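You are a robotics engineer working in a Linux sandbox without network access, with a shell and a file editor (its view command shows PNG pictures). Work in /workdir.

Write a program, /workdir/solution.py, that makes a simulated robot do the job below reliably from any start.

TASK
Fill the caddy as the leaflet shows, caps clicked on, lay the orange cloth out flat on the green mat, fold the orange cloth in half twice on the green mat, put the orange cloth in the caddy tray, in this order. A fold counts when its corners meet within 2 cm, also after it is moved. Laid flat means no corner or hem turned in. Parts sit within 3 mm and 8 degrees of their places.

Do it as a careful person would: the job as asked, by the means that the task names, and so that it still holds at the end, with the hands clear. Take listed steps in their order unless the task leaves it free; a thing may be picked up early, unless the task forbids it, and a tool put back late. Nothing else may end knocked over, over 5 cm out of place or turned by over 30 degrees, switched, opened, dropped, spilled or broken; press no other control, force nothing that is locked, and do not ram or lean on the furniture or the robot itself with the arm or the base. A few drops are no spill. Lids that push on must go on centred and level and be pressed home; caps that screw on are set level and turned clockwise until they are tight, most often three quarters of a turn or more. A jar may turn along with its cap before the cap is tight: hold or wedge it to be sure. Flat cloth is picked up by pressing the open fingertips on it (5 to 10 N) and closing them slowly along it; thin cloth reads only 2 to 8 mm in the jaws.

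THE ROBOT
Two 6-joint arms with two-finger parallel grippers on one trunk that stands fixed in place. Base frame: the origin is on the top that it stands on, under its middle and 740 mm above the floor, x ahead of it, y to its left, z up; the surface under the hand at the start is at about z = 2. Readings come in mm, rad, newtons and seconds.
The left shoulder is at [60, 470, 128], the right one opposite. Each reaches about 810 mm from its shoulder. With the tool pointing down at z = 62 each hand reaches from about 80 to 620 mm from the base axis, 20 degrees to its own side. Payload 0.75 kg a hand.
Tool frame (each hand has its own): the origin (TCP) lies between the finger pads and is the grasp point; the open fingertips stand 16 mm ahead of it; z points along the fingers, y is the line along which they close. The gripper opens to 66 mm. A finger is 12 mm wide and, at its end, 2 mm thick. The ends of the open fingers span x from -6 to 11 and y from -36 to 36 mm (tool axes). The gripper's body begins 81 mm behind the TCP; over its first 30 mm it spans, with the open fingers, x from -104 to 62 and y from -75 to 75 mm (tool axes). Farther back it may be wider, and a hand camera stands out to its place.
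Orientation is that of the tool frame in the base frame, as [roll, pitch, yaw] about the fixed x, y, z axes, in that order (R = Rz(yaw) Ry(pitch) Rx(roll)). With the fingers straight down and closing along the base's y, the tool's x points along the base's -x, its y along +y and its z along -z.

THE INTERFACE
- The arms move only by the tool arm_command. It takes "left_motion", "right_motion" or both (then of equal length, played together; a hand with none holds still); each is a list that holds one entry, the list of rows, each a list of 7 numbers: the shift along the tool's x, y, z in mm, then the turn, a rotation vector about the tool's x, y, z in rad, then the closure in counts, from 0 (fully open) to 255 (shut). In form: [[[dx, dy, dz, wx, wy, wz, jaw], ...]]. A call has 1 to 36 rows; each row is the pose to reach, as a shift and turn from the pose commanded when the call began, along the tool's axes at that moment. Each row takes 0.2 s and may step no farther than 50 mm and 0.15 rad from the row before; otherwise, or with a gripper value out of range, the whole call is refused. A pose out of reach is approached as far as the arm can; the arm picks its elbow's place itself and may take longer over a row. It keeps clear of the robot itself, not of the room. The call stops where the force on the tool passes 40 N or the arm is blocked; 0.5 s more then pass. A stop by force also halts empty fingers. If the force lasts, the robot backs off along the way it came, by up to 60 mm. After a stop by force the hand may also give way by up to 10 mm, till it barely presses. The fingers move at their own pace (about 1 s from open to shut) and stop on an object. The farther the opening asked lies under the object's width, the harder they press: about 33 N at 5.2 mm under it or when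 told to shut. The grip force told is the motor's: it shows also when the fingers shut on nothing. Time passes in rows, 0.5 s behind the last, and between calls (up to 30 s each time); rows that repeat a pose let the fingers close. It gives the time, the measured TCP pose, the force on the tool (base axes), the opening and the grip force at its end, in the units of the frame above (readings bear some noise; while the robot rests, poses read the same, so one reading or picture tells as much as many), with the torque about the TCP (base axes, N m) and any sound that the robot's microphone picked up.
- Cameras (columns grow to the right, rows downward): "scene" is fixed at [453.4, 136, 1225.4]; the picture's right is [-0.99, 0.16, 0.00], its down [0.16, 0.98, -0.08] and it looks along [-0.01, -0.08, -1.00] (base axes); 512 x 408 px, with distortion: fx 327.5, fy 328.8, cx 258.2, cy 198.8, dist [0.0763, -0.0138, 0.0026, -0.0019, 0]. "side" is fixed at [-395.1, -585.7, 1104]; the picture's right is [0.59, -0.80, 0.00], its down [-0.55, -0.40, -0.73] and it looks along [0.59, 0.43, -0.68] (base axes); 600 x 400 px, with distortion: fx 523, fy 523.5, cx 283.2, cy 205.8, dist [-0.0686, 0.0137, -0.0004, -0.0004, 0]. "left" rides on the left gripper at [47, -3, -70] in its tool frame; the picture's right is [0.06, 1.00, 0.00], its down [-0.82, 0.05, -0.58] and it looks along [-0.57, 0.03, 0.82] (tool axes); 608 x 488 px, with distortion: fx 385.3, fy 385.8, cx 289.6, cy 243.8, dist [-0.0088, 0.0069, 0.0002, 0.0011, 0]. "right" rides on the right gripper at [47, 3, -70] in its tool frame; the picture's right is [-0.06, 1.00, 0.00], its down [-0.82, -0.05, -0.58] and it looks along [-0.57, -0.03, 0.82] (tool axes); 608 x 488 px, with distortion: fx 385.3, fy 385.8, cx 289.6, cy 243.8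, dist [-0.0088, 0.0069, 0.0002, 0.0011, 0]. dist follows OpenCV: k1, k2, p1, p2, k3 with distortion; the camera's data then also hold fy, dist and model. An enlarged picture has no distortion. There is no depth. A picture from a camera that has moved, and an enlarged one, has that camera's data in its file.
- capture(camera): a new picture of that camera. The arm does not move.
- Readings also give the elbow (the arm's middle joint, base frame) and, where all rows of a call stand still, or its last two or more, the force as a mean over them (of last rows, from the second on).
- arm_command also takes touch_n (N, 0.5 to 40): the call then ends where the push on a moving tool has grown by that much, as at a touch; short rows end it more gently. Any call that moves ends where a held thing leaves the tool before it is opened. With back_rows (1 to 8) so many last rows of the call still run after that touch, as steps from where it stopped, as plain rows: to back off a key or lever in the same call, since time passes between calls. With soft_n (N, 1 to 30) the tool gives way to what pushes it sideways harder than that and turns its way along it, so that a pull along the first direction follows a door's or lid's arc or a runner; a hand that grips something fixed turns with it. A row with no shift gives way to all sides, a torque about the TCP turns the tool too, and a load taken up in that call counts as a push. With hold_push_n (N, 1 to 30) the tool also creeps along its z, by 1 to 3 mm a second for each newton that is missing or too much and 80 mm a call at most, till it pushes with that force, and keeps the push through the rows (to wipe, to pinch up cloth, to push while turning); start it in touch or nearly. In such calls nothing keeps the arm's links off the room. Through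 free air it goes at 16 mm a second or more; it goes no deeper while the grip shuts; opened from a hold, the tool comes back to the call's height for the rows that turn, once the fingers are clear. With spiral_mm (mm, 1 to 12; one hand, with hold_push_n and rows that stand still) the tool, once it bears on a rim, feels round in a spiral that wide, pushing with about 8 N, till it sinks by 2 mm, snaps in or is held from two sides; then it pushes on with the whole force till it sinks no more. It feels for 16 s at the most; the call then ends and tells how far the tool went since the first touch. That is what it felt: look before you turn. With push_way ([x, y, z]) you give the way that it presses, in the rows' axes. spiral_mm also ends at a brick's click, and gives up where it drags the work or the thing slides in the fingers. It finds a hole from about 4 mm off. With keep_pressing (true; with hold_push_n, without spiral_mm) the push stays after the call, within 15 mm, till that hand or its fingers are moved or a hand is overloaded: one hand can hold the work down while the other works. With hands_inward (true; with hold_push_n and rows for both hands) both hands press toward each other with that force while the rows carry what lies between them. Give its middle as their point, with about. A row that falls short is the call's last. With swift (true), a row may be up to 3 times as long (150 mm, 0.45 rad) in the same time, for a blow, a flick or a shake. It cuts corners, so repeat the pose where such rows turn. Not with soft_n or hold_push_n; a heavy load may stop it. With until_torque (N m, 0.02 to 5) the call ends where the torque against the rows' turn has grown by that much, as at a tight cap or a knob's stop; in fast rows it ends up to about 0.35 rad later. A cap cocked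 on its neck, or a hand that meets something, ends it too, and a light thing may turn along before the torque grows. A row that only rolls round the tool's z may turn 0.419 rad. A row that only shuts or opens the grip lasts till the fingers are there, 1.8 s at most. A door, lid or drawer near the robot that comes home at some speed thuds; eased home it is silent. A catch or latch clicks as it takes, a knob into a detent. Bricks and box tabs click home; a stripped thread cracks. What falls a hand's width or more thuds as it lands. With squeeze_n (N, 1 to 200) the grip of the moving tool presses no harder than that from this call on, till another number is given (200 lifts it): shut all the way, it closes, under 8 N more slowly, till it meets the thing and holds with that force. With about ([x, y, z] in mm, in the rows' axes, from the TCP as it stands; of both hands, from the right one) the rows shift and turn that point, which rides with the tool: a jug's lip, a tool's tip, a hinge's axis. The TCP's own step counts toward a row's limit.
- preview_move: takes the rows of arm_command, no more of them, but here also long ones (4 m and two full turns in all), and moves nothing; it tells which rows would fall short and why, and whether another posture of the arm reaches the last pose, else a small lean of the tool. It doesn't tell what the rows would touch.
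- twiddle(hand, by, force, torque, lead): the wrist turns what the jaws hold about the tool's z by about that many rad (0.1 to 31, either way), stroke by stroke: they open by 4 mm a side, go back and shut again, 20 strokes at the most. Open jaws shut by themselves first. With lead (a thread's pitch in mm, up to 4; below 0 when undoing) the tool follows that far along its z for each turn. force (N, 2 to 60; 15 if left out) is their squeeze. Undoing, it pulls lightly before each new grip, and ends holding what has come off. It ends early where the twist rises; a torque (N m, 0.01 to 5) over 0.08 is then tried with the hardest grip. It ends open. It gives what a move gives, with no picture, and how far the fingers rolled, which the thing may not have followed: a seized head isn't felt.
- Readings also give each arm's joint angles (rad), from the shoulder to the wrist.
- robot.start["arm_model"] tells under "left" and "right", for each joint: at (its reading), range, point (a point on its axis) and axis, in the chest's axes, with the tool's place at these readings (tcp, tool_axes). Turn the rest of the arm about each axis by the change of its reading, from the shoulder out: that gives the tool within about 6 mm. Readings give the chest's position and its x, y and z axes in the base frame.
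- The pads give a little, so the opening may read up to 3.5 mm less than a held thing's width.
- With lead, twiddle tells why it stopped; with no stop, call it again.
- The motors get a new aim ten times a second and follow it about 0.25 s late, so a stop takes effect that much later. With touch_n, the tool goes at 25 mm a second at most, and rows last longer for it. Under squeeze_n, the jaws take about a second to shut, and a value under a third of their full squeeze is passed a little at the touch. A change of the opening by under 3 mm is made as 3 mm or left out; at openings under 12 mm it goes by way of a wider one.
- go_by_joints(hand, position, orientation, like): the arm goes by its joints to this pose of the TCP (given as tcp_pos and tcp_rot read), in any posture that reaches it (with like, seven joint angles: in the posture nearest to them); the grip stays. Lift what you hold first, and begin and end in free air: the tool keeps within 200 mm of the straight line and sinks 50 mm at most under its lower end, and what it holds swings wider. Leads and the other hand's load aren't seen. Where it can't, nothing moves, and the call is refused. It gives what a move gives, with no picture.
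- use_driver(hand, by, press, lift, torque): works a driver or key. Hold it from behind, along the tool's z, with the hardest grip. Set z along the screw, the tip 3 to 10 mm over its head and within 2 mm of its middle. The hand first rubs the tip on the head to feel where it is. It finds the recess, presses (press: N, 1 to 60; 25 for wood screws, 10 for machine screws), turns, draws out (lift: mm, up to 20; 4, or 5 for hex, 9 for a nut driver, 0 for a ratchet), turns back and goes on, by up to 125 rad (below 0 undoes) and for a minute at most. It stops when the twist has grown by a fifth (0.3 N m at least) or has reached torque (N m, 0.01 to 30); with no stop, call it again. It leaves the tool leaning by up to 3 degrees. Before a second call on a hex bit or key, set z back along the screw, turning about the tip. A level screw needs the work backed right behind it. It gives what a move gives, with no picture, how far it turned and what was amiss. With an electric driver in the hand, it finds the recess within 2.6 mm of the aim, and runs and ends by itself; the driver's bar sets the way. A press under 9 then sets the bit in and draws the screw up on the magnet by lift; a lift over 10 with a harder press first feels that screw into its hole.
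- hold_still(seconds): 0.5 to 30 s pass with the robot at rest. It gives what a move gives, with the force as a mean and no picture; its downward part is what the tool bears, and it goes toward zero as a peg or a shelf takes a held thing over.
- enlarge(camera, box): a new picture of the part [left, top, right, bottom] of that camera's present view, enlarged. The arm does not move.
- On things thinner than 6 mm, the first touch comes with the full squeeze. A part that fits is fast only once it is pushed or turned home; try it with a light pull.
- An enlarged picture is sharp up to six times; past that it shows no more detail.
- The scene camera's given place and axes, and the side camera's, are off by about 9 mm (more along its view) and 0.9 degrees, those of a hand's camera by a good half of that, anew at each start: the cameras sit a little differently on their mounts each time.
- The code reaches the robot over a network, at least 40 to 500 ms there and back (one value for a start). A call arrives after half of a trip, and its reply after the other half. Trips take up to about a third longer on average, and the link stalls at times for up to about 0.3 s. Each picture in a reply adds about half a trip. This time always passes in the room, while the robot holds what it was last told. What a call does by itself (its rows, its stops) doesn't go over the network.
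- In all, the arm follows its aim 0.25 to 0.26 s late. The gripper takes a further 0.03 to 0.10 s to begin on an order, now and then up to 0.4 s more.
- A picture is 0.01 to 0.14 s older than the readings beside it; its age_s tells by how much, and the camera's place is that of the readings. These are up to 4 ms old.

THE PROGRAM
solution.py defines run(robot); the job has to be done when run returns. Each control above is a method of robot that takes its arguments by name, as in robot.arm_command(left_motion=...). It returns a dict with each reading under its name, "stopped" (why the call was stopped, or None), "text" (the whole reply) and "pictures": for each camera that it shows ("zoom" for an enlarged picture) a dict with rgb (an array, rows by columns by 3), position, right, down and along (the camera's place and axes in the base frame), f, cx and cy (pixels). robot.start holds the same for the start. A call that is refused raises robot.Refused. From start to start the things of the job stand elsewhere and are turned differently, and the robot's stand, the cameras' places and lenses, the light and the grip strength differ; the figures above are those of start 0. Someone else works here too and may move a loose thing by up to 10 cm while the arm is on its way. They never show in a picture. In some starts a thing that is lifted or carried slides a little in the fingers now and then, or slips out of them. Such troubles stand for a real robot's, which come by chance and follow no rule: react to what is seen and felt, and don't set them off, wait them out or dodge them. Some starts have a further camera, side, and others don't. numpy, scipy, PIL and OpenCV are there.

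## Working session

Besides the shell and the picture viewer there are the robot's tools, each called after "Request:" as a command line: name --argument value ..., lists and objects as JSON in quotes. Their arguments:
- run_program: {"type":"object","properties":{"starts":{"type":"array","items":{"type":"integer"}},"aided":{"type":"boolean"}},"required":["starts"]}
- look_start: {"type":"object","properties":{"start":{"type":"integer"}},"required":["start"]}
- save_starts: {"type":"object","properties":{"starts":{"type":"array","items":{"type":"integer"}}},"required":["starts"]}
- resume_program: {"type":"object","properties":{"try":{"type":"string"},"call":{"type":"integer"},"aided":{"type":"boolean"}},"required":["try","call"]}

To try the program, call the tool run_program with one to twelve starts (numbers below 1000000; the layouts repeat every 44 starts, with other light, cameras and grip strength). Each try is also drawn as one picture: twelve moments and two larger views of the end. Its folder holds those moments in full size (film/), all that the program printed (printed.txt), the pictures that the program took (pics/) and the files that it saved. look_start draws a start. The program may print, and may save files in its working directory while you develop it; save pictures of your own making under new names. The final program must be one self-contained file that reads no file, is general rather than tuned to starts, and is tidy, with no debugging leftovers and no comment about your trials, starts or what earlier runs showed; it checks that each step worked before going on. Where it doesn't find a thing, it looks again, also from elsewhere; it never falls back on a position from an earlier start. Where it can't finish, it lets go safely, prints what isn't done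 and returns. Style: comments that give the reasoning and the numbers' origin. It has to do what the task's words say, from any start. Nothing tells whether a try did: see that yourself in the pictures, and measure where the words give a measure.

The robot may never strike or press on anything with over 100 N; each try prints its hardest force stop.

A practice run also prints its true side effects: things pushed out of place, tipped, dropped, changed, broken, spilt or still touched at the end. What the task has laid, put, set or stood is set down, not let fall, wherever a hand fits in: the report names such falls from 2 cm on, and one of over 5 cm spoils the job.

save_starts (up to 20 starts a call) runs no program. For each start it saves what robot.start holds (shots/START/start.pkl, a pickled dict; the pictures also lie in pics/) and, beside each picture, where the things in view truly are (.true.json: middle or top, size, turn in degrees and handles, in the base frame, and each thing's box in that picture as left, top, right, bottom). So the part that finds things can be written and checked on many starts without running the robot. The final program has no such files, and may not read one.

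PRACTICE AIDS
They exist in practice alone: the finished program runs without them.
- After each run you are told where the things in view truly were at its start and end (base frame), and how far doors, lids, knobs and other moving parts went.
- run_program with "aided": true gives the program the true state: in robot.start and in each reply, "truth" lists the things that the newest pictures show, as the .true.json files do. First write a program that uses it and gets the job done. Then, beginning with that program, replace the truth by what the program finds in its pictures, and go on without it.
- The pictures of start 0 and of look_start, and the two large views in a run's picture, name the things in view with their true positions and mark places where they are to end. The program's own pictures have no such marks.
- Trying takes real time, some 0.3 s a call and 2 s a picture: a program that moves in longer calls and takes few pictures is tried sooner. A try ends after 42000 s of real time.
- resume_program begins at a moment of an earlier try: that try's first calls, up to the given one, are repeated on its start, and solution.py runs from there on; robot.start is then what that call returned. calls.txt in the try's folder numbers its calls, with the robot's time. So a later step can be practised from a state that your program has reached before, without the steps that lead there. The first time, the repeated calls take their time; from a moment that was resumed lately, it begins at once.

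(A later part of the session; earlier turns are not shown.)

```bash
cd /workdir; cat src/b_sight.py src/c_rig.py | head -c 29500
```

```text
# ---------------------------------------------------------------------------
# Seeing: colours, the mat and the caddy as landmarks, and the arms' calibration on them.
# ---------------------------------------------------------------------------

# Sizes as measured in pictures.  The caddy's own x runs from its tray to its row of wells.
MAT_HALF, MAT_TOP = np.array([175.0, 210.0]), 2.0
MAT_COLOUR = np.array([0.59, 1.0, 0.74])
CADDY_HALF, CADDY_TOP, CADDY_FLOOR = np.array([131.0, 100.0]), 24.0, 4.0
TRAY_MIDDLE, TRAY_HALF = np.array([-31.0, 0.0, CADDY_FLOOR]), 96.0
WELLS = {1: (96.0, 68.0, 15.6), 2: (96.0, 14.0, 19.6), 3: (96.0, -34.0, 7.6), 4: (96.0, -72.0, 9.6)}
# The corner of each open fingertip that is nearest to the camera, in the tool's axes.
TIP_CORNERS = np.array([[8.0, -33.3, 16.0], [8.0, 33.3, 16.0]])
BRIGHTER, LESS_GREEN, LESS_SLATE = range(3)


def hsv(rgb):
    """Hue in degrees, saturation from 0 to 1 and value from 0 to 255, with the grain smoothed."""
    planes = cv2.cvtColor(cv2.GaussianBlur(rgb.astype(np.float32), (0, 0), 0.7), cv2.COLOR_RGB2HSV)
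    return planes[..., 0], planes[..., 1], planes[..., 2]


def orange(rgb):
    hue, saturation, value = hsv(rgb)
    return (hue > 14) & (hue < 42) & (saturation > 0.45) & (value > 22)


def green(rgb):
    hue, saturation, value = hsv(rgb)
    return (hue > 105) & (hue < 168) & (saturation > 0.24) & (value > 45)


def white_balance(rgb):
    """Gains for red, green and blue that take a camera's colour cast out; None if it doesn't show the mat.

    None of them is under 1, so that what is overexposed stays white.
    """
    mat = rgb[~grown(~green(rgb), 3)]
    if len(mat) < 1500:
        return None
    gains = MAT_COLOUR / np.median(mat, 0)
    return gains / gains.min()


def foreign(rgb):
    """Whatever is bright but neither the mat's green nor the blue of table and caddy."""
    hue, saturation, value = hsv(rgb)
    odd = (value > 75) & ((hue < 100) | (hue > 250) | (saturation < 0.09))
    return cv2.morphologyEx(odd.astype(np.uint8), cv2.MORPH_OPEN, np.ones((3, 3))) > 0


def grown(mask, pixels):
    return cv2.dilate(mask.astype(np.uint8), np.ones((2 * pixels + 1,) * 2, np.uint8)) > 0


def robot_mask(rgb):
    """The robot's fingers and links: near black, and reaching in from the picture's border."""
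    smooth = cv2.GaussianBlur(rgb.astype(np.float32), (0, 0), 1.0)
    dark = (smooth.max(2) < 62) & (np.abs(smooth[..., 2] - smooth[..., 0]) < 12)
    labels = cv2.connectedComponents(cv2.morphologyEx(dark.astype(np.uint8), cv2.MORPH_OPEN, np.ones((7, 7))))[1]
    border = np.r_[labels[0], labels[-1], labels[:, 0], labels[:, -1]]
    return np.isin(labels, border[border > 0])


def straight_edge(first, last, outward, cue):
    """Rows of point, direction, outward normal and cue, one for every 6 mm of an edge."""
    first, last = np.array(first, float), np.array(last, float)
    count = int(length(last - first) / 6)
    points = first + (last - first) * ((np.arange(count) + 0.5) / count)[:, None]
    return np.c_[points, np.tile(np.r_[unit(last - first), outward, cue], (count, 1))]


def round_edge(centre, radius, cue, count=28):
    outward = np.array([level(angle) for angle in np.linspace(0, 2 * np.pi, count, endpoint=False)])
    return np.c_[centre + radius * outward, np.cross(Z, outward), outward, np.full(len(outward), cue)]


def sides(centre, half, inset):
    """A rectangle's sides, less its rounded corners, as (first, last, outward)."""
    for out, along in ((X, Y), (-X, Y), (Y, X), (-Y, X)):
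        middle = centre + out * (np.abs(out[:2]) @ half)
        reach = along * (along[:2] @ half - inset)
        yield middle - reach, middle + reach, out


class Landmark:
    """A thing of known shape that lies on the table at place = (x, y, turn)."""

    def __init__(self, place):
        self.place = np.array(place, float)
        self.loose = 0.2

    @property
    def spread(self):
        """How far its true place may be from `place`."""
        return self.loose * np.array([1, 1, 1 / 200])

    @property
    def axes(self):
        return turn(Z * self.place[2])

    def world(self, points, place=None):
        place = self.place if place is None else place
        return np.asarray(points, float) @ turn(Z * place[2]).T + at_height(place, 0)

    def world_edges(self, rows, place=None):
        return np.c_[self.world(rows[:, :3], place), rows[:, 3:6] @ self.axes.T, rows[:, 6:9] @ self.axes.T, rows[:, 9]]

    def own(self, points):
        return (np.asarray(points, float) - at_height(self.place, 0)) @ self.axes

    @staticmethod
    def outline(eye, half, top, cue):
        """Seen from outside, a side's outline is its foot; from inside, its top."""
        edges = []
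        for first, last, out in sides(np.zeros(3), half, 12):
            rise = Z * top * ((eye - first) @ out < 0)
            edges.append(straight_edge(first + rise, last + rise, out, cue))
        return edges


class Mat(Landmark):
    def __init__(self, place, caddy):
        super().__init__(place)
        self.caddy = caddy

    def edges(self, eye):
        rows = np.vstack(self.outline(self.own(eye), MAT_HALF, MAT_TOP, LESS_GREEN))
        # The caddy hides an edge whose line of sight passes below its top.
        points = self.world(rows[:, :3])
        passing = self.caddy.own(points + (eye - points) * CADDY_TOP / eye[2])
        return rows[np.any(np.abs(passing[:, :2]) > CADDY_HALF + 3 + self.loose, 1)]


class Caddy(Landmark):
    def __init__(self, place):
        super().__init__(place)
        self.empty, self.stale = set(WELLS), False

    def well(self, number):
        return self.world(at_height(WELLS[number], CADDY_TOP))

    def edges(self, eye):
        eye = self.own(eye)
        # The side next to the mat is left out: the mat's far stronger edge would be taken for it.
        edges = self.outline(eye, CADDY_HALF, CADDY_TOP, LESS_SLATE)[:3]
        edges += [round_edge(at_height(WELLS[n], CADDY_TOP), WELLS[n][2], BRIGHTER) for n in sorted(self.empty)]
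        # A rim of the tray shows only against its own wall, which lies in shade.
        edges += [straight_edge(first, last, out, BRIGHTER)
                  for first, last, out in sides(at_height(TRAY_MIDDLE, CADDY_TOP), np.full(2, TRAY_HALF), 6)
                  if (eye - first) @ out < -17]
        return np.vstack(edges)[:0 if self.stale else None]


def cue_images(rgb):
    """One image for each kind of edge, each rising outward across such an edge by about 0.3."""
    r, g, b = np.moveaxis(cv2.GaussianBlur(rgb.astype(np.float32), (0, 0), 1.0), 2, 0)
    return np.array([(r + g + b) / 330, (b - g) / 60, (2 * g - r - b) / 60])


def edge_normals(camera, rows):
    pixels = camera.project(rows[:, :3])
    along = unit(camera.project(rows[:, :3] + 0.5 * rows[:, 3:6]) - pixels)
    normals = along[:, ::-1] * [-1, 1]
    outward = camera.project(rows[:, :3] + 0.5 * rows[:, 6:9]) - pixels
    return pixels, normals * np.sign((outward * normals).sum(1))[:, None]


def find_edges(camera, cues, hidden, rows, reach):
    """For each edge row the steepest rise of its cue within `reach` pixels across it."""
    pixels, normals = edge_normals(camera, rows)
    steps = np.arange(-reach - 1, reach + 1.01, 0.5)
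    spots = pixels[:, None] + steps[:, None] * normals[:, None]
    profiles = np.choose(rows[:, 9:10].astype(int), [sample(cue, spots) for cue in cues])
    covered = sample(hidden.astype(np.uint8), spots, 0)[:, 1:-1] > 0
    rises, steps = (profiles[:, 2:] - profiles[:, :-2]) * ~covered, steps[1:-1]
    best = np.argmax(np.sqrt(np.maximum(rises, 0)) * (1 - 0.5 * (steps / reach) ** 2), 1).clip(1, len(steps) - 2)
    before, peak, after = (rises[np.arange(len(best)), best + k] for k in (-1, 0, 1))
    shift = steps[best] + 0.5 * np.clip(0.5 * (before - after) / np.minimum(before - 2 * peak + after, -1e-6), -1, 1)
    shown = camera.sees(rows[:, :3]) & ~covered[:, len(steps) // 2]
    return shown, shown & (peak > 0.015) & (np.abs(shift) < reach - 0.5), pixels + shift[:, None] * normals, normals


def best_turn(camera, cues, hidden, rows, span):
    """The turn of the camera, up to `span` about each axis, that lays the edges best on the picture."""
    slopes = np.array([[cv2.GaussianBlur(cv2.Sobel(cue, cv2.CV_32F, *d) * ~hidden, (0, 0), 3.0)
                        for d in ((1, 0), (0, 1))] for cue in cues])
    rows = rows[camera.sees(rows[:, :3], -60)][::2]
    if len(rows) == 0:
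        return np.zeros(3)
    normals = edge_normals(camera, rows)[1]
    pans = np.arange(-span, span + 1e-6, 0.013)
    turns = np.array([(a, b, c) for a in pans for b in pans for c in np.arange(-span, span + 1e-6, 0.035)])
    turns[:, 2] -= turns[:, 2].mean()
    turned = np.einsum("tij,pi->tpj", Rotation.from_rotvec(turns).as_matrix(),
                       (rows[:, :3] - camera.position) @ camera.axes)
    pixels = camera.placed(np.zeros(3), np.eye(3)).project(turned).round().astype(int)
    inside = np.all((pixels >= 0) & (pixels < hidden.shape[::-1]), -1)
    column, row = np.moveaxis(pixels * inside[..., None], -1, 0)
    cue = rows[:, 9].astype(int)
    rise = slopes[cue, 0, row, column] * normals[:, 0] + slopes[cue, 1, row, column] * normals[:, 1]
    return camera.axes @ turns[np.argmax((rise.clip(-0.15, 0.15) * inside).sum(1))]


def slopes(function, values, steps):
    """The function's derivatives by each of its values, as columns."""
    base = function(values)
    return np.array([(function(values + step * one) - base) / step for one, step in zip(np.eye(len(values)), steps)]).T


class Sighting:
    """A picture laid on the landmarks' edges, and what that tells of the camera's pose and their places.

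    The camera may be turned by `span` and shifted by `slack` from where it is thought to be.
    """

    def __init__(self, camera, landmarks, span, slack, covered=False):
        cues = cue_images(camera.rgb)
        hidden = grown(robot_mask(camera.rgb) | orange(camera.rgb) | covered, 5) | grown(foreign(camera.rgb), 3)
        own = [mark.edges(camera.position) for mark in landmarks]
        spread = np.r_[[slack] * 3, [span + 0.01] * 3, np.ravel([mark.spread for mark in landmarks])]

        def edges(change):
            return np.vstack([mark.world_edges(rows, mark.place + shift)
                              for mark, rows, shift in zip(landmarks, own, change[6:].reshape(-1, 3))])

        def misses(change):
            return ((camera.nudged(change).project(edges(change)[found, :3]) - pixels[found]) * normals[found]).sum(1)

        change = np.zeros(len(spread))
        if span > 0.015:
            change[3:6] = best_turn(camera, cues, hidden, edges(change), span)
        for reach in (14, 10, 7, 4, 3) if span > 0.015 else (7, 4, 3):
            shown, found, pixels, normals = find_edges(camera.nudged(change), cues, hidden, edges(change), reach)
            # The weak pull toward what was expected settles whatever few edges leave open.
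            change = least_squares(lambda c: np.r_[misses(c), c / spread], change, loss="soft_l1",
                                   f_scale=reach / 6, x_scale=spread).x
        found[found] = np.abs(misses(change)) < 1.0
        self.camera, self.change = camera.nudged(change), change
        self.places = np.ravel([mark.place for mark in landmarks]) + change[6:]
        self.count, self.share = found.sum(), found.sum() / max(1, shown.sum())
        self.good = self.count >= 50 and self.share >= 0.7
        self.debug = (edges(change), shown, found, pixels)
        if self.good:
            # The matches are boiled down to a few equations.  Neighbours err together, so each
            # counts as good to a pixel; and the arm's model fits any one pose to 0.3 mm and 1 mrad.
            rows = np.linalg.qr(np.c_[slopes(misses, change, spread * 1e-3), misses(change)], mode="r")[:-1]
            wobble = rows[:, :6] * np.repeat([0.3, 0.001], 3)
            self.equations = np.linalg.solve(np.linalg.cholesky(np.eye(len(rows)) + wobble @ wobble.T), rows)


def find_tips(arm, pictures):
    """The open fingertips' corners in the picture; the brightest of several views hides the room."""
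    image = np.max([cv2.GaussianBlur(rgb[..., 1].astype(np.float32), (0, 0), 0.8) for rgb in pictures], 0)
    lens = arm.lens.placed(*arm.mount)
    tips = []
    for corner, expected in zip(TIP_CORNERS, lens.project(TIP_CORNERS)):
        left, top = expected.round().astype(int) - 65
        window = image[top:top + 130, left:left + 130]
        dark, bright = np.percentile(window, [3, 70])
        labels = cv2.connectedComponents((window < dark + 0.4 * (bright - dark)).astype(np.uint8))[1]
        rows, columns = np.nonzero(labels == np.bincount(labels[-10:].ravel(), minlength=2)[1:].argmax() + 1)
        if len(rows) == 0:
            return None
        best = np.argmax(-np.sign(corner[1]) * columns - rows)
        tips.append([columns[best] + left, rows[best] + top])
    # The tips lie side by side and 66 mm apart, whatever the error of the mount.
    apart = np.diff(lens.on_plane(tips, TIP_CORNERS[0, 2]), axis=0)[0]
    return np.array(tips, float) if abs(apart[0]) < 2 and abs(apart[1] - 66) < 12 else None


def calibrate(arms, landmarks, loose):
    """Fits the arms' errors to all their sightings, and the landmarks' places within `loose` mm."""
    size = len(ERROR_SPREAD)
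    spread = np.r_[np.tile(ERROR_SPREAD, len(arms)), np.tile(loose * np.array([1, 1, 1 / 600]), len(landmarks))]
    expected = np.r_[np.zeros(size * len(arms)), np.ravel([mark.place for mark in landmarks])]
    for _ in range(6):
        places = np.ravel([mark.place for mark in landmarks])
        values = np.r_[np.ravel([arm.errors for arm in arms]), places]
        matrix, misses = [np.diag(1 / spread)], [(values - expected) / spread]
        for k, arm in enumerate(arms):
            for q, seen in arm.sightings:
                position, axes = arm.eye(arm.truly(q))
                miss = seen.equations @ np.r_[position - seen.camera.position, turn_of(axes @ seen.camera.axes.T),
                                              places - seen.places, 1]
                rows = np.zeros((len(miss), len(values)))
                rows[:, k * size:(k + 1) * size] = seen.equations[:, :6] @ arm.eye_slopes(q)
                rows[:, -len(places):] = seen.equations[:, 6:-1]
                # A picture that disagrees with the others has locked on wrong edges: it counts less.
                weight = 1 / np.sqrt(1 + miss @ miss / 30)
                matrix.append(weight * rows)
                misses.append(weight * miss)
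            if arm.tips is not None:
                def tip_misses(errors):
                    return (arm.lens.placed(*arm.true_mount(errors)).project(TIP_CORNERS) - arm.tips).ravel() / 2

                rows = np.zeros((4, len(values)))
                rows[:, k * size:(k + 1) * size] = slopes(tip_misses, arm.errors, ERROR_SPREAD * 1e-3)
                matrix.append(rows)
                misses.append(tip_misses(arm.errors))
        values = values - spread * np.linalg.lstsq(np.vstack(matrix) * spread, np.concatenate(misses), rcond=None)[0]
        for k, arm in enumerate(arms):
            arm.errors = values[k * size:(k + 1) * size]
        for mark, place in zip(landmarks, values[-len(places):].reshape(-1, 3)):
            mark.place = place


def plan_view(camera, image, place, half, cell, z):
    """An image as it lies on the plane at height z around a place; rows go along its x."""
    x, y = (np.arange(-h, h + cell / 2, cell) for h in half)
    points = Landmark(place).world(np.stack(np.broadcast_arrays(x[:, None], y[None], z), -1))
    return sample(image.astype(np.float32), camera.project(points)) * camera.sees(points, 0), points


def find_rectangle(camera, evidence, half, z):
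    """The place on the table where a rectangle of this size covers the most evidence, and its mean."""
    best = (-1.0, None)
    for angle in np.arange(-0.2, 0.201, 0.02):
        view, points = plan_view(camera, evidence, (400, 0, angle), (400, 700), 3.0, z)
        inner = cv2.blur(view, tuple(int(h * 2 / 3) for h in half[::-1]), borderType=cv2.BORDER_CONSTANT)
        cell = np.unravel_index(np.argmax(inner), inner.shape)
        if inner[cell] > best[0]:
            best = (inner[cell], np.r_[points[cell][:2], angle])
    return best


def blue(rgb):
    """The table or the caddy."""
    hue, saturation, value = hsv(rgb)
    return (hue > 185) & (hue < 245) & (saturation > 0.08) & (value > 40)


def find_mat(camera, caddy):
    share, place = find_rectangle(camera, 1.0 * green(camera.rgb) - blue(camera.rgb), MAT_HALF, MAT_TOP)
    return Mat(place, caddy) if share > 0.1 else None


def find_caddy(camera):
    """The caddy is a darker, redder blue than the table."""
    hue, _, value = hsv(camera.rgb)
    bluish = blue(camera.rgb) & ~grown(robot_mask(camera.rgb), 2)
    if bluish.sum() < 500:
        return None
    slate = bluish & (hue > 211) & (value < 0.75 * np.percentile(value[bluish], 85))
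    share, place = find_rectangle(camera, 2.0 * slate - bluish - green(camera.rgb), CADDY_HALF, CADDY_TOP / 2)
    return Caddy(place) if share > 0.3 else None


# ---------------------------------------------------------------------------
# The robot as a whole: moving its arms to true poses, and looking.
# ---------------------------------------------------------------------------

ROW_TIME, ROWS_A_CALL = 0.2, 36
SHUT, FULL_WIDTH = 255, 66.0
# Views of a point from which an arm's errors can be told apart, as
# (heading away from the arm's own, lean, spin, distance).
CALIBRATION_VIEWS = [(0, 0.0, 0, 400), (0.45, 0.35, 0.3, 280), (0, 0.0, 0.9, 260), (0, 0.55, 0, 270),
                     (-0.45, 0.3, -0.3, 250), (0, 0.0, -0.9, 260)]


def jaw_for(width):
    return int(round(np.clip(SHUT * (1 - width / FULL_WIDTH), 0, SHUT)))


def jaw_steps(arm, count):
    """Even steps to the opening asked for.  Under 12 mm the gripper follows no small steps, so that part is one."""
    jaws = np.linspace(jaw_for(arm.width), arm.jaw, count + 1)[1:]
    return np.where(jaws > jaw_for(13), max(arm.jaw, jaw_for(13)), jaws)


class Rig:
    def __init__(self, robot):
        self.robot = robot
        self.left, self.right = Arm("left", robot.start), Arm("right", robot.start)
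        self.arms = (self.left, self.right)
        self.fixed_cameras = [name for name in ("scene", "side") if name in robot.start["pictures"]]
        self.caddy = self.mat = self.landmarks = None
        self.surveyed, self.heard = False, []

    def rows_for(self, arm, poses):
        """What the joints have to read at each of these true poses."""
        plan = [arm.joints_for(pose, 0.08) for pose in poses]
        if any(q is None for q in plan):
            raise Setback("the %s hand cannot reach %s" % (arm.name, poses[-1][0].round()))
        return plan

    def move(self, paths, speed=190.0, turning=0.55, jaws=None, rest=0, free=True, **options):
        """Takes each arm's tool through its list of true poses along straight lines, in step.

        Speed is in mm/s and turning in rad/s.  `free` says that nothing pushes on the tools, so
        that where they end tells of the joints' friction.
        """
        corners = {arm: [arm.target or arm.pose] + list(path) for arm, path in paths.items()}
        poses = {arm: [] for arm in paths}
        for k in range(len(next(iter(paths.values())))):
            seconds = max(max(length(c[k + 1][0] - c[k][0]) / speed,
                              length(turn_of(c[k][1].T @ c[k + 1][1])) / turning) for c in corners.values())
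            count = max(1, int(np.ceil(seconds / ROW_TIME)))
            for arm, c in corners.items():
                poses[arm] += [between(c[k], c[k + 1], (n + 1) / count) for n in range(count)]
        plans = {arm: self.rows_for(arm, poses[arm] + poses[arm][-1:] * rest) for arm in paths}
        for arm, path in paths.items():
            arm.target = path[-1]
        return self.play(plans, jaws, free, **options)

    def swing(self, goals, jaws=None):
        """Takes each arm to a true pose by turning its joints evenly, which no wrist can snag on."""
        ends = {arm: self.rows_for(arm, [pose])[0] for arm, pose in goals.items()}
        count = 1 + int(max(np.abs(q - arm.q).max() for arm, q in ends.items()) / 0.12)
        for arm, pose in goals.items():
            arm.target = pose
        return self.play({arm: list(np.linspace(arm.q, q, count + 1)[1:]) for arm, q in ends.items()}, jaws)

    def play(self, plans, jaws=None, free=True, **options):
        """Sends each arm through its list of joint readings; returns the last reply."""
        before = {arm: arm.q for arm in plans}
        for arm, jaw in (jaws or {}).items():
            arm.jaw = jaw
        steps = {arm: [(arm.forward(arm.q), arm.aim)] + [(arm.forward(q), arm.command_for(q)) for q in plan]
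                 for arm, plan in plans.items()}
        rows = {arm: [] for arm in plans}
        for k in range(1, len(next(iter(steps.values())))):
            # A row may step 50 mm and 0.15 rad at the most; a longer one is cut up.
            count = 1 + int(max(max(length(s[k][1][0] - s[k - 1][1][0]) / 48,
                                    length(turn_of(s[k - 1][1][1].T @ s[k][1][1])) / 0.135) for s in steps.values()))
            for arm, s in steps.items():
                rows[arm] += [tuple(between(a, b, (n + 1) / count) for a, b in zip(s[k - 1], s[k]))
                              for n in range(count)]
        first, total = 0, len(next(iter(rows.values())))
        while first < total:
            # Beyond 1.4 rad from a call's start, rotation vectors step farther than their turns do.
            last = first + 1
            while last < min(total, first + ROWS_A_CALL) and all(
                    length(turn_of(arm.aim[1].T @ rows[arm][last][1][1])) < 1.4 for arm in rows):
                last += 1
            reply = self.send({arm: rows[arm][first:last] for arm in rows}, **options)
            first = total if reply["stopped"] else last
        for arm in plans:
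            if free and not reply["stopped"]:
                arm.learn(before[arm])
        return reply

    def send(self, rows, gradually=False, **options):
        """One call.  Rows are (reading expected, pose commanded) for each arm.

        The fingers are told their new opening at once, or gradually over the rows.
        """
        motions = {}
        for arm, steps in rows.items():
            position, axes = arm.aim
            jaws = jaw_steps(arm, len(steps)) if gradually else [arm.jaw] * len(steps)
            motions[arm.name + "_motion"] = [[
                [*map(float, axes.T @ (aim[0] - position)), *map(float, turn_of(axes.T @ aim[1])), int(round(jaw))]
                for (_, aim), jaw in zip(steps, jaws)]]
        try:
            reply = self.robot.arm_command(**motions, **options)
        except self.robot.Refused as refusal:
            raise Setback("a move was refused: %s" % refusal)
        self.heard.append(str(reply.get("heard", "")))
        shortfalls = [float(mm) + 100 * float(rad) for mm, rad in re.findall(r"short by ([\d.]+) mm and ([\d.]+) rad", reply["text"])]
        if max(shortfalls, default=0) > 15 and not reply["stopped"] and any(
                np.abs(motion)[..., :6].max() > 1e-6 for motion in motions.values()):
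            reply["stopped"] = "out of reach"
        for arm in self.arms:
            arm.read(reply)
        for arm, steps in rows.items():
            expected, arm.aim = steps[-1]
            if "is now the measured one" in (reply["stopped"] or "") and "touch_n" not in options:
                arm.aim = arm.reading
            elif reply["stopped"]:
                # The robot has put the command where the tool got to, which only the readings tell.
                expected, aim = min(steps, key=lambda step: length(step[0][0] - arm.reading[0])
                                    + 100 * length(turn_of(step[0][1].T @ arm.reading[1])))
                arm.aim = (aim[0] + arm.reading[0] - expected[0], aim[1])
            elif "hold_push_n" in options:
                ahead = arm.aim[1] @ options.get("push_way", Z)
                arm.aim = (arm.aim[0] + ahead * (ahead @ (arm.reading[0] - expected[0])), arm.aim[1])
            else:
                continue
            arm.goal, arm.target, arm.aim_known = arm.q, None, False
        if reply["stopped"] and "touch_n" not in options and "spiral_mm" not in options:
            raise Setback("a move was stopped: " + reply["stopped"])
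        return reply

    def stay(self, jaws, rows=1, **options):
        """Works the fingers and leaves the commanded poses as they are."""
        for arm, jaw in jaws.items():
            arm.jaw = jaw
        return self.send({arm: [(arm.reading, arm.aim)] * rows for arm in jaws}, **options)

    def settle(self, arms, within=1.5, tries=3):
        """Repeats the last pose until the tools stand that near to it."""
        for _ in range(tries):
            off = [arm for arm in arms if length(arm.pose[0] - arm.target[0]) > within]
            if not off:
                return
            for arm in off:
                arm.goal = arm.q
            self.move({arm: [arm.target] for arm in off})

    def ease_in(self, arm, pose):
        """Comes down on a pose from 20 mm above it, and returns the picture taken there.

        Every joint gets a run-up well beyond its friction, always from the same side.  So the tool
        ends within about half a millimetre of where it did the time before.
        """
        q, above = self.rows_for(arm, [pose, raised(pose, 20)])
        above = np.where(np.abs(q - above) < 0.002, q, above)
        # What the way down lacks of that is made up beforehand, up there, where nothing is near.
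        extra = np.where(q > above, 1, -1) * np.maximum(0.012 + FRICTION - np.abs(q - above), 0)
        arm.target = pose
        self.play({arm: [above] + [above - share * extra for share in (1, 1, 0.5)]
                   + list(np.linspace(above, q, 6))}, free=False)
        return self.picture(arm)

    def ease_on(self, arm, depth):
        """Goes straight down from where the tool is.  Joints that would barely move are left stuck."""
        change = self.rows_for(arm, [raised(arm.pose, -depth)])[0] - arm.q
        shares = np.linspace(0, 1, 4 + int(depth / 6))[1:]
        self.play({arm: [arm.goal + share * change * (np.abs(change) > 0.0015) for share in shares]}, free=False)
        arm.target = None

    def picture(self, arm):
        """A picture from the hand's camera, with the pose that the camera truly has."""
        picture = self.robot.capture(camera=arm.name)["pictures"][arm.name]
        if arm.gains is None:
            arm.gains = white_balance(picture["rgb"])
        camera = Camera(picture, arm.gains)
        arm.read_camera(camera)
        camera = camera.placed(*arm.eye(arm.pose))
        camera.fingers = finger_cover(camera, arm.pose, arm.width) < 0
        return camera

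    def learn_from(self, arm, camera):
        """Refines the arm's errors by the landmarks in its newest picture, and places that anew."""
        span, slack = (0.14, 15) if not arm.sightings else (0.05, 8) if len(arm.sightings) < 4 else (0.012, 3)
        seen = Sighting(camera, self.landmarks, span, slack)
        if seen.good:
            seen.camera = arm.lens.placed(seen.camera.position, seen.camera.axes)  # the picture itself isn't kept
            arm.sightings.append((arm.q, seen))
            calibrate(self.arms, self.landmarks, 0.01 if self.surveyed else 100)
        return camera.placed(*arm.eye(arm.pose))

    def look(self, arm):
        return self.learn_from(arm, self.picture(arm))

    def view_of(self, arm, point, aside=0.0, lean=0.0, spin=0.0, distance=300.0, high=0.2):
        """The tool's pose that shows the point `high` rad above the picture's middle, clear of the fingers."""
        axes = tool_axes(arm.heading(point) + aside, lean, spin)
        sight = axes @ arm.mount[1] @ unit([0, -np.tan(high), 1])
        return np.asarray(point) - distance * sight - axes @ arm.mount[0], axes

    def home(self, arm):
        """A pose above the table in front of the arm's shoulder, out of the other arm's way."""
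        inward = -np.sign(arm.shoulder[1])
        return at_height(arm.shoulder + 250 * level(0.3 * inward), 280), tool_axes(0.3 * inward)

    def fix_aim(self, arm):
        """Makes the commanded pose known: rows go from it, and go_by_joints alone sets it outright."""
        arm.goal = arm.q
        aim = arm.command_for(arm.q)
        try:
            reply = self.robot.go_by_joints(hand=arm.name, position=aim[0].tolist(),
                                            orientation=Rotation.from_matrix(aim[1]).as_euler("xyz").tolist(),
                                            like=np.insert(arm.q * arm.signs, 2, 0).tolist())
        except self.robot.Refused:
            return
        arm.read(reply)
        arm.aim, arm.aim_known, arm.goal, arm.target = aim, not reply["stopped"], arm.q, None

    def rise(self, arms, height=240):
        """Lifts the hands straight up, as near to this height as they can."""
        paths = {}
        for arm in arms:
            place, axes = arm.pose
            poses = [(at_height(place, max(place[2], z)), axes) for z in np.arange(height, 0, -20)]
            paths[arm] = [next((pose for pose in poses if arm.reaches(pose)), arm.pose
```

```bash
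cd /workdir; sed -n '/def rise/,$p' src/c_rig.py; cat src/h_main.py src/dev.py src/devk.py x40.py mk.sh
```

```text
    def rise(self, arms, height=240):
        """Lifts the hands straight up, as near to this height as they can."""
        paths = {}
        for arm in arms:
            place, axes = arm.pose
            poses = [(at_height(place, max(place[2], z)), axes) for z in np.arange(height, 0, -20)]
            paths[arm] = [next((pose for pose in poses if arm.reaches(pose)), arm.pose)]
            arm.target = None
        self.move(paths, free=False)

    def go_home(self, arms):
        self.rise(arms)
        for arm in arms:
            self.fix_aim(arm)
        self.swing({arm: self.home(arm) for arm in arms})

    def find_station(self, rough):
        """Finds caddy and mat with the left hand's camera.  The caddy so found anchors the frame."""
        for view in CALIBRATION_VIEWS:
            self.swing({self.left: self.view_of(self.left, at_height(rough.place, 10) - 30 * Y, *view[:3], 400)})
            camera = self.picture(self.left)
            self.caddy = find_caddy(camera)
            seen = self.caddy and Sighting(camera, [self.caddy], 0.1, 25)
            self.mat = seen and seen.good and find_mat(seen.camera, self.caddy)
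            if self.mat:
                self.mat.loose, self.landmarks = 8.0, [self.caddy, self.mat]
                self.learn_from(self.left, camera)
                return
        raise Trouble("the caddy and the mat were not found")

    def survey(self):
        """Finds the mat and the caddy, and calibrates both arms on them."""
        self.go_home(self.arms)
        for name in self.fixed_cameras:
            picture = self.robot.capture(camera=name)["pictures"][name]
            rough = find_caddy(Camera(picture, white_balance(picture["rgb"])))
            if rough:
                break
        else:
            raise Trouble("no fixed camera shows the caddy")
        self.find_station(rough)
        for arm in self.arms:
            # The caddy has the most edges; where it is out of reach, the arm's side of the mat serves.
            middle = self.mat.world([0, np.sign(arm.shoulder[1]) * 130, 0])
            point = self.caddy.world([90, -50, 10]) if arm is self.left else self.mat.world([60, 90, 0])
            pictures = []
            for target in (point, middle, self.mat.world([0, 0, 0])):
                for view in CALIBRATION_VIEWS[len(arm.sightings) == 1:]:
                    poses = [self.view_of(arm, place, *view) for place in (target, middle)]
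                    self.swing({arm: poses[0] if arm.reaches(poses[0], 0.6) else poses[1]})
                    pictures.append(self.look(arm).rgb)
                # The last view is of the mat alone, against which the black fingertips stand out.
                self.swing({arm: self.view_of(arm, middle, 0, 0.15, 0, 300)})
                camera = self.picture(arm)
                arm.tips = find_tips(arm, pictures + [camera.rgb])
                self.learn_from(arm, camera)
                if len(arm.sightings) >= 5 and arm.tips is not None:
                    break
            else:
                raise Trouble("the %s hand's camera could not be calibrated" % arm.name)
            self.swing({arm: self.home(arm)})
            self.mat.loose = 0.5
        # The caddy is loose: from here on it is tracked, and only the mat still serves for calibration.
        self.surveyed = self.caddy.stale = True
        self.caddy = self.mat.caddy = Caddy(self.caddy.place)


# ---------------------------------------------------------------------------
# The job.
# ---------------------------------------------------------------------------

FOLD_TRIES = 4


class Job:
    STEPS = ["fill the caddy", "lay the cloth out flat", "fold it in half twice", "put it in the tray"]

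    def __init__(self, robot):
        self.rig = Rig(robot)
        self.parts, self.cloth, self.step = CaddyWork(self.rig), None, 0

    def do(self):
        self.rig.survey()
        self.parts.fill()
        self.rig.go_home(self.rig.arms)
        self.put_cloth_away()

    def put_cloth_away(self):
        """A cloth that is badly folded, or comes apart on its way, is laid out flat again."""
        cloth = self.cloth = Folding(self.rig)
        around = cloth.mat.world([0, -330, 0])
        for tries_left in range(FOLD_TRIES)[::-1]:
            self.step = 1
            outline = cloth.flatten(around)
            cloth.note("flat", outline)
            try:
                self.step, around = 2, cloth.middle
                outline = cloth.fold_twice(outline)
                self.step = 3
                self.parts.look_for_caddy()
                cloth.carry(outline)
                self.parts.look_for_caddy()
                cloth.dev_tray(cloth.check_in_tray())
                self.step = 4
                return
            except Setback as setback:
                cloth.note("setback %s" % setback)
                if not tries_left:
                    raise

    def leave(self):
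        """Sets down what the hands still hold, and takes them clear of everything."""
        for _ in range(3):
            try:
                if self.parts.load:
                    self.parts.recover()
                if self.cloth:
                    self.cloth.let_go()
                else:
                    self.rig.go_home(self.rig.arms)
                return
            except Trouble as trouble:
                print("The hands are not yet clear: %s." % trouble)


def run(robot):
    job = Job(robot)
    try:
        job.do()
        print("The job is done.")
    except Exception as trouble:  # Whatever went wrong, the hands still have to let go.
        print("Not done: %s (%s)." % (", ".join(job.STEPS[job.step:]), trouble))
    job.leave()


# ---- dev only ----
import builtins, pickle, time, traceback
np.set_printoptions(suppress=True,linewidth=200,precision=1)
def print(*a):
    with open('out.txt','a') as f: builtins.print(*a,file=f)
class Spy:
    def __init__(s,robot):
        s._r=robot; s.start=robot.start; s.Refused=robot.Refused; s.log=[]; s.t0=time.time(); s.last=robot.start; s.truth={}; s.npic=0; s.quiet=False
        s.note(robot.start); s.my=s.truth['green mat']['top'][1] if 'green mat' in s.truth else None
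    def note(s,r):
        T=r.get('truth') or []
        for t in (T['things'] if isinstance(T,dict) else T): s.truth[t['name']]=t
    def __getattr__(s,k):
        f=getattr(s._r,k)
        def g(**kw):
            r=f(**kw); s.note(r)
            d={a:v for a,v in r.items() if a!='pictures'}; d.update(call=k,kw=kw,wall=time.time()-s.t0); s.log.append(d)
            if 'time_s' in r: s.last=r
            if k=='go_by_joints' and not s.quiet: print(f"  #{len(s.log)} t={r['time_s']} gbj {kw['hand']}",np.array(r[kw['hand']+'_tcp_pos'])-kw['position'],r['stopped'])
            if k=='arm_command' and not s.quiet:
                o={a:v for a,v in kw.items() if 'motion' not in a}
                for h in ('left','right'):
                    if h+'_motion' in kw:
                        arm=getattr(DEV['rig'],h); arm.read(r); p=arm.pose[0]; m=kw[h+'_motion'][0]
                        print(f"  #{len(s.log)} t={r['time_s']} w={time.time()-s.t0:.0f} {h[0]} n={len(m)} jaw={m[-1][6]} p={p} err={(p-arm.target[0]) if arm.target else ''} F={r[h+'_wrist_force']} wd={r[h+'_width']} {o or ''}")
            if r.get('stopped'): print(f'     #{len(s.log)} TEXT',r['stopped'][:160])
            if 'heard' in r: print(f'     #{len(s.log)} SOUND',r['heard'])
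            return r
        return g
DEV={}
def tw(p):
    """true base frame -> my frame"""
    rig=DEV['rig']; return rig.mat.world(np.array(p,float)-[374,rig.robot.my,0])
def tcloth(tag=''):
    c=DEV['rig'].robot.truth['orange cloth']; C=tw(c['own_corners'])
    if tag: print('  CLOTH',tag,C.round().astype(int).tolist(),c['lies_open'],c['top_z'])
    return C
def film(name,P,half=260):
    rig=DEV['rig']; r=rig.robot
    if name not in rig.fixed_cameras: return
    c=Camera(r.start['pictures'][name]); u=c.project(np.array(P,float)); k=half*c.focus[0]/c.depth(P); H,W=c.rgb.shape[:2]
    r.enlarge(camera=name,box=[int(v) for v in (max(0,u[0]-k*W/H),max(0,u[1]-k),min(W,u[0]+k*W/H),min(H,u[1]+k))])
_lf=Rig.learn_from
def _learn_from(self,arm,camera):
    n=len(arm.sightings); c=_lf(self,arm,camera)
    if len(arm.sightings)>n:
        s=arm.sightings[-1][1]; d=s.change[:3]+np.cross(s.change[3:6],arm.pose[0]-s.camera.position)
        print(f'  #{len(self.robot.log)} sight {arm.name} n={s.count} share={s.share:.2f} tip moved {d} rot {length(s.change[3:6])*57.3:.2f}')
    else: print(f'  #{len(self.robot.log)} no sighting {arm.name}')
    return c
Rig.learn_from=_learn_from
def dev_run(robot,job):
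    spy=Spy(robot); rig=DEV['rig']=Rig(spy)
    try: job(rig)
    except Exception: print(traceback.format_exc())
    finally: pickle.dump(spy.log,open('log.pkl','wb'))
def save_outline(o,tag,marks=()):
    """plan picture of an outline + its cameras, for offline work"""
    C=tcloth(); n=len(DEV['rig'].robot.log)+DEV.get('base',0); save_state()
    pickle.dump(dict(cams=[{k:v for k,v in c.__dict__.items() if k!="smooth"} for c in o.cameras],around=o.origin+330,C=C,mat=DEV['rig'].mat.place,tag=tag,marks=marks),open(f'o{n:03d}.pkl','wb'))
def save_state():
    rig=DEV['rig']; keep=lambda o,drop:{k:v for k,v in o.__dict__.items() if k not in drop}
    pickle.dump(dict(arms=[dict(keep(a,('sightings','lens')),sightings=[(q,dict(equations=s.equations,places=s.places,pose=(s.camera.position,s.camera.axes))) for q,s in a.sightings]) for a in rig.arms],
        mat=rig.mat.place,anchor=rig.landmarks[0].place,caddy=rig.caddy.place,empty=rig.caddy.empty,my=rig.robot.my,truth=rig.robot.truth),open(f's{len(rig.robot.log)+DEV.get("base",0):03d}.pkl','wb'))
def resume_run(robot,job,run,call):
    import types
    st=pickle.load(open(f'/workdir/runs/{run}/s{call:03d}.pkl','rb')); import os; p=f'/workdir/runs/{run}/start.pkl'; start=pickle.load(open(p if os.path.exists(p) else f'/workdir/shots/{int(run.split("start")[1])%44}/start.pkl','rb'))
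    spy=Spy(robot); spy.start=start; spy.truth=st['truth']; spy.my=st['my']; rig=DEV['rig']=Rig(spy); DEV['base']=call
    rig.caddy=Caddy(st['caddy']); rig.caddy.empty=st['empty']; rig.mat=Mat(st['mat'],rig.caddy); rig.mat.loose=.5; rig.surveyed=True; an=Caddy(st.get('anchor',st['caddy'])); an.stale=True; rig.landmarks=[an,rig.mat]
    for a,d in zip(rig.arms,st['arms']):
        a.__dict__.update(d); a.gains=d.get('gains'); a.sightings=[(q,types.SimpleNamespace(equations=s['equations'],places=s['places'],camera=a.lens.placed(*s['pose']))) for q,s in d['sightings']]
    try: job(rig)
    except Exception: print(traceback.format_exc())
    finally: pickle.dump(spy.log,open('log.pkl','wb'))


# ---- dev: cloth notes ----
def _cnote(self,tag,o=None,pair=()):
    rig=self.rig; r=rig.robot
    if 'orange cloth' in r.truth:
        c=r.truth['orange cloth']; C=tw(c['own_corners']); t=f"{C.round().astype(int).tolist()} {c['lies_open']} {c['top_z']}"
    else: C=np.zeros((4,3)); t=''
    extra=' '.join('c%d:%.0f/%.2f'%(np.argmin(length(C-v.place)),length(C-v.place).min(),v.belief) for v in pair)
    print(f"K #{len(r.log)+DEV.get('base',0)} t={r.last.get('time_s',0):.0f} w={time.time()-r.t0:.0f} |{tag} {extra}| {[a.width for a in rig.arms]} |{t}")
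    if o is not None and not DEV.get('dry'):
        n=len(r.log)+DEV.get('base',0); save_state()
        pickle.dump(dict(cams=[{k:v for k,v in c.__dict__.items() if k!="smooth"} for c in o.cameras],around=o.origin+330,C=C,mat=rig.mat.place,tag=tag,marks=[(v.place,v.place) for v in pair]),open(f'o{n:03d}.pkl','wb'))
ClothHands.note=_cnote
def _tray(self,o):
    rig=self.rig; axes=o.box(-Y)[0]; corner=o.corners(-Y)[1]
    self.smooth_top(rig.left,corner+axes@[-6,9,0]+2*Z,unit(axes@[1,-.2,0])); self.check_in_tray()
Folding.dev_tray=_tray
def _shot(self,tag,*arms):
    if DEV.get('shots',1):
        for a in arms: self.rig.picture(a)
    self.note(tag+' '+' '.join(str(tip_of(a).round().astype(int)).replace(' ',',') for a in self.rig.arms))
ClothHands.shot=_shot
_cn=ClothHands.note
def _cnote2(self,tag,o=None,pair=()):
    _cn(self,tag,o,pair)
    if tag.startswith('taut') and DEV.get('hangs') and not DEV.get('dry'):
        P=(tip_of(self.rig.left)+tip_of(self.rig.right))/2-120*Z
        film('side' if 'side' in self.rig.fixed_cameras else 'scene',P,220)
ClothHands.note=_cnote2
def _cnote3(self,tag,o=None,pair=()):
    _cnote2(self,tag,o,pair)
    if tag.startswith(('trail','pair','smooth')) and not DEV.get('dry') and time.time()-self.rig.robot.t0>DEV.get('cap',1e9): raise Trouble('dev cap')
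ClothHands.note=_cnote3
def run(robot):
    pickle.dump(dict(robot.start),open('start.pkl','wb'))
    spy=Spy(robot); spy.quiet=True; DEV['shots']=1; DEV['cap']=CAP; job=Job(spy); DEV['rig']=job.rig
    try:
        try:
            if CLOTH_ONLY: job.rig.survey(); job.rig.caddy.empty=set(); job.put_cloth_away()
            else: job.do()
            print('DONE')
        except Exception: print(traceback.format_exc()); print('NOTDONE',job.step)
        job.leave()
    except Exception: print(traceback.format_exc())
    finally: pickle.dump(spy.log,open('log.pkl','wb'))
CAP=5400; CLOTH_ONLY=True
#!/bin/bash
# usage: mk.sh xN.py  -> solution.py (dev build)
cat src/[a-z]_*.py src/dev.py src/devc.py src/devk.py "$@" > solution.py && python3 -c "import ast;ast.parse(open('solution.py').read())"
```

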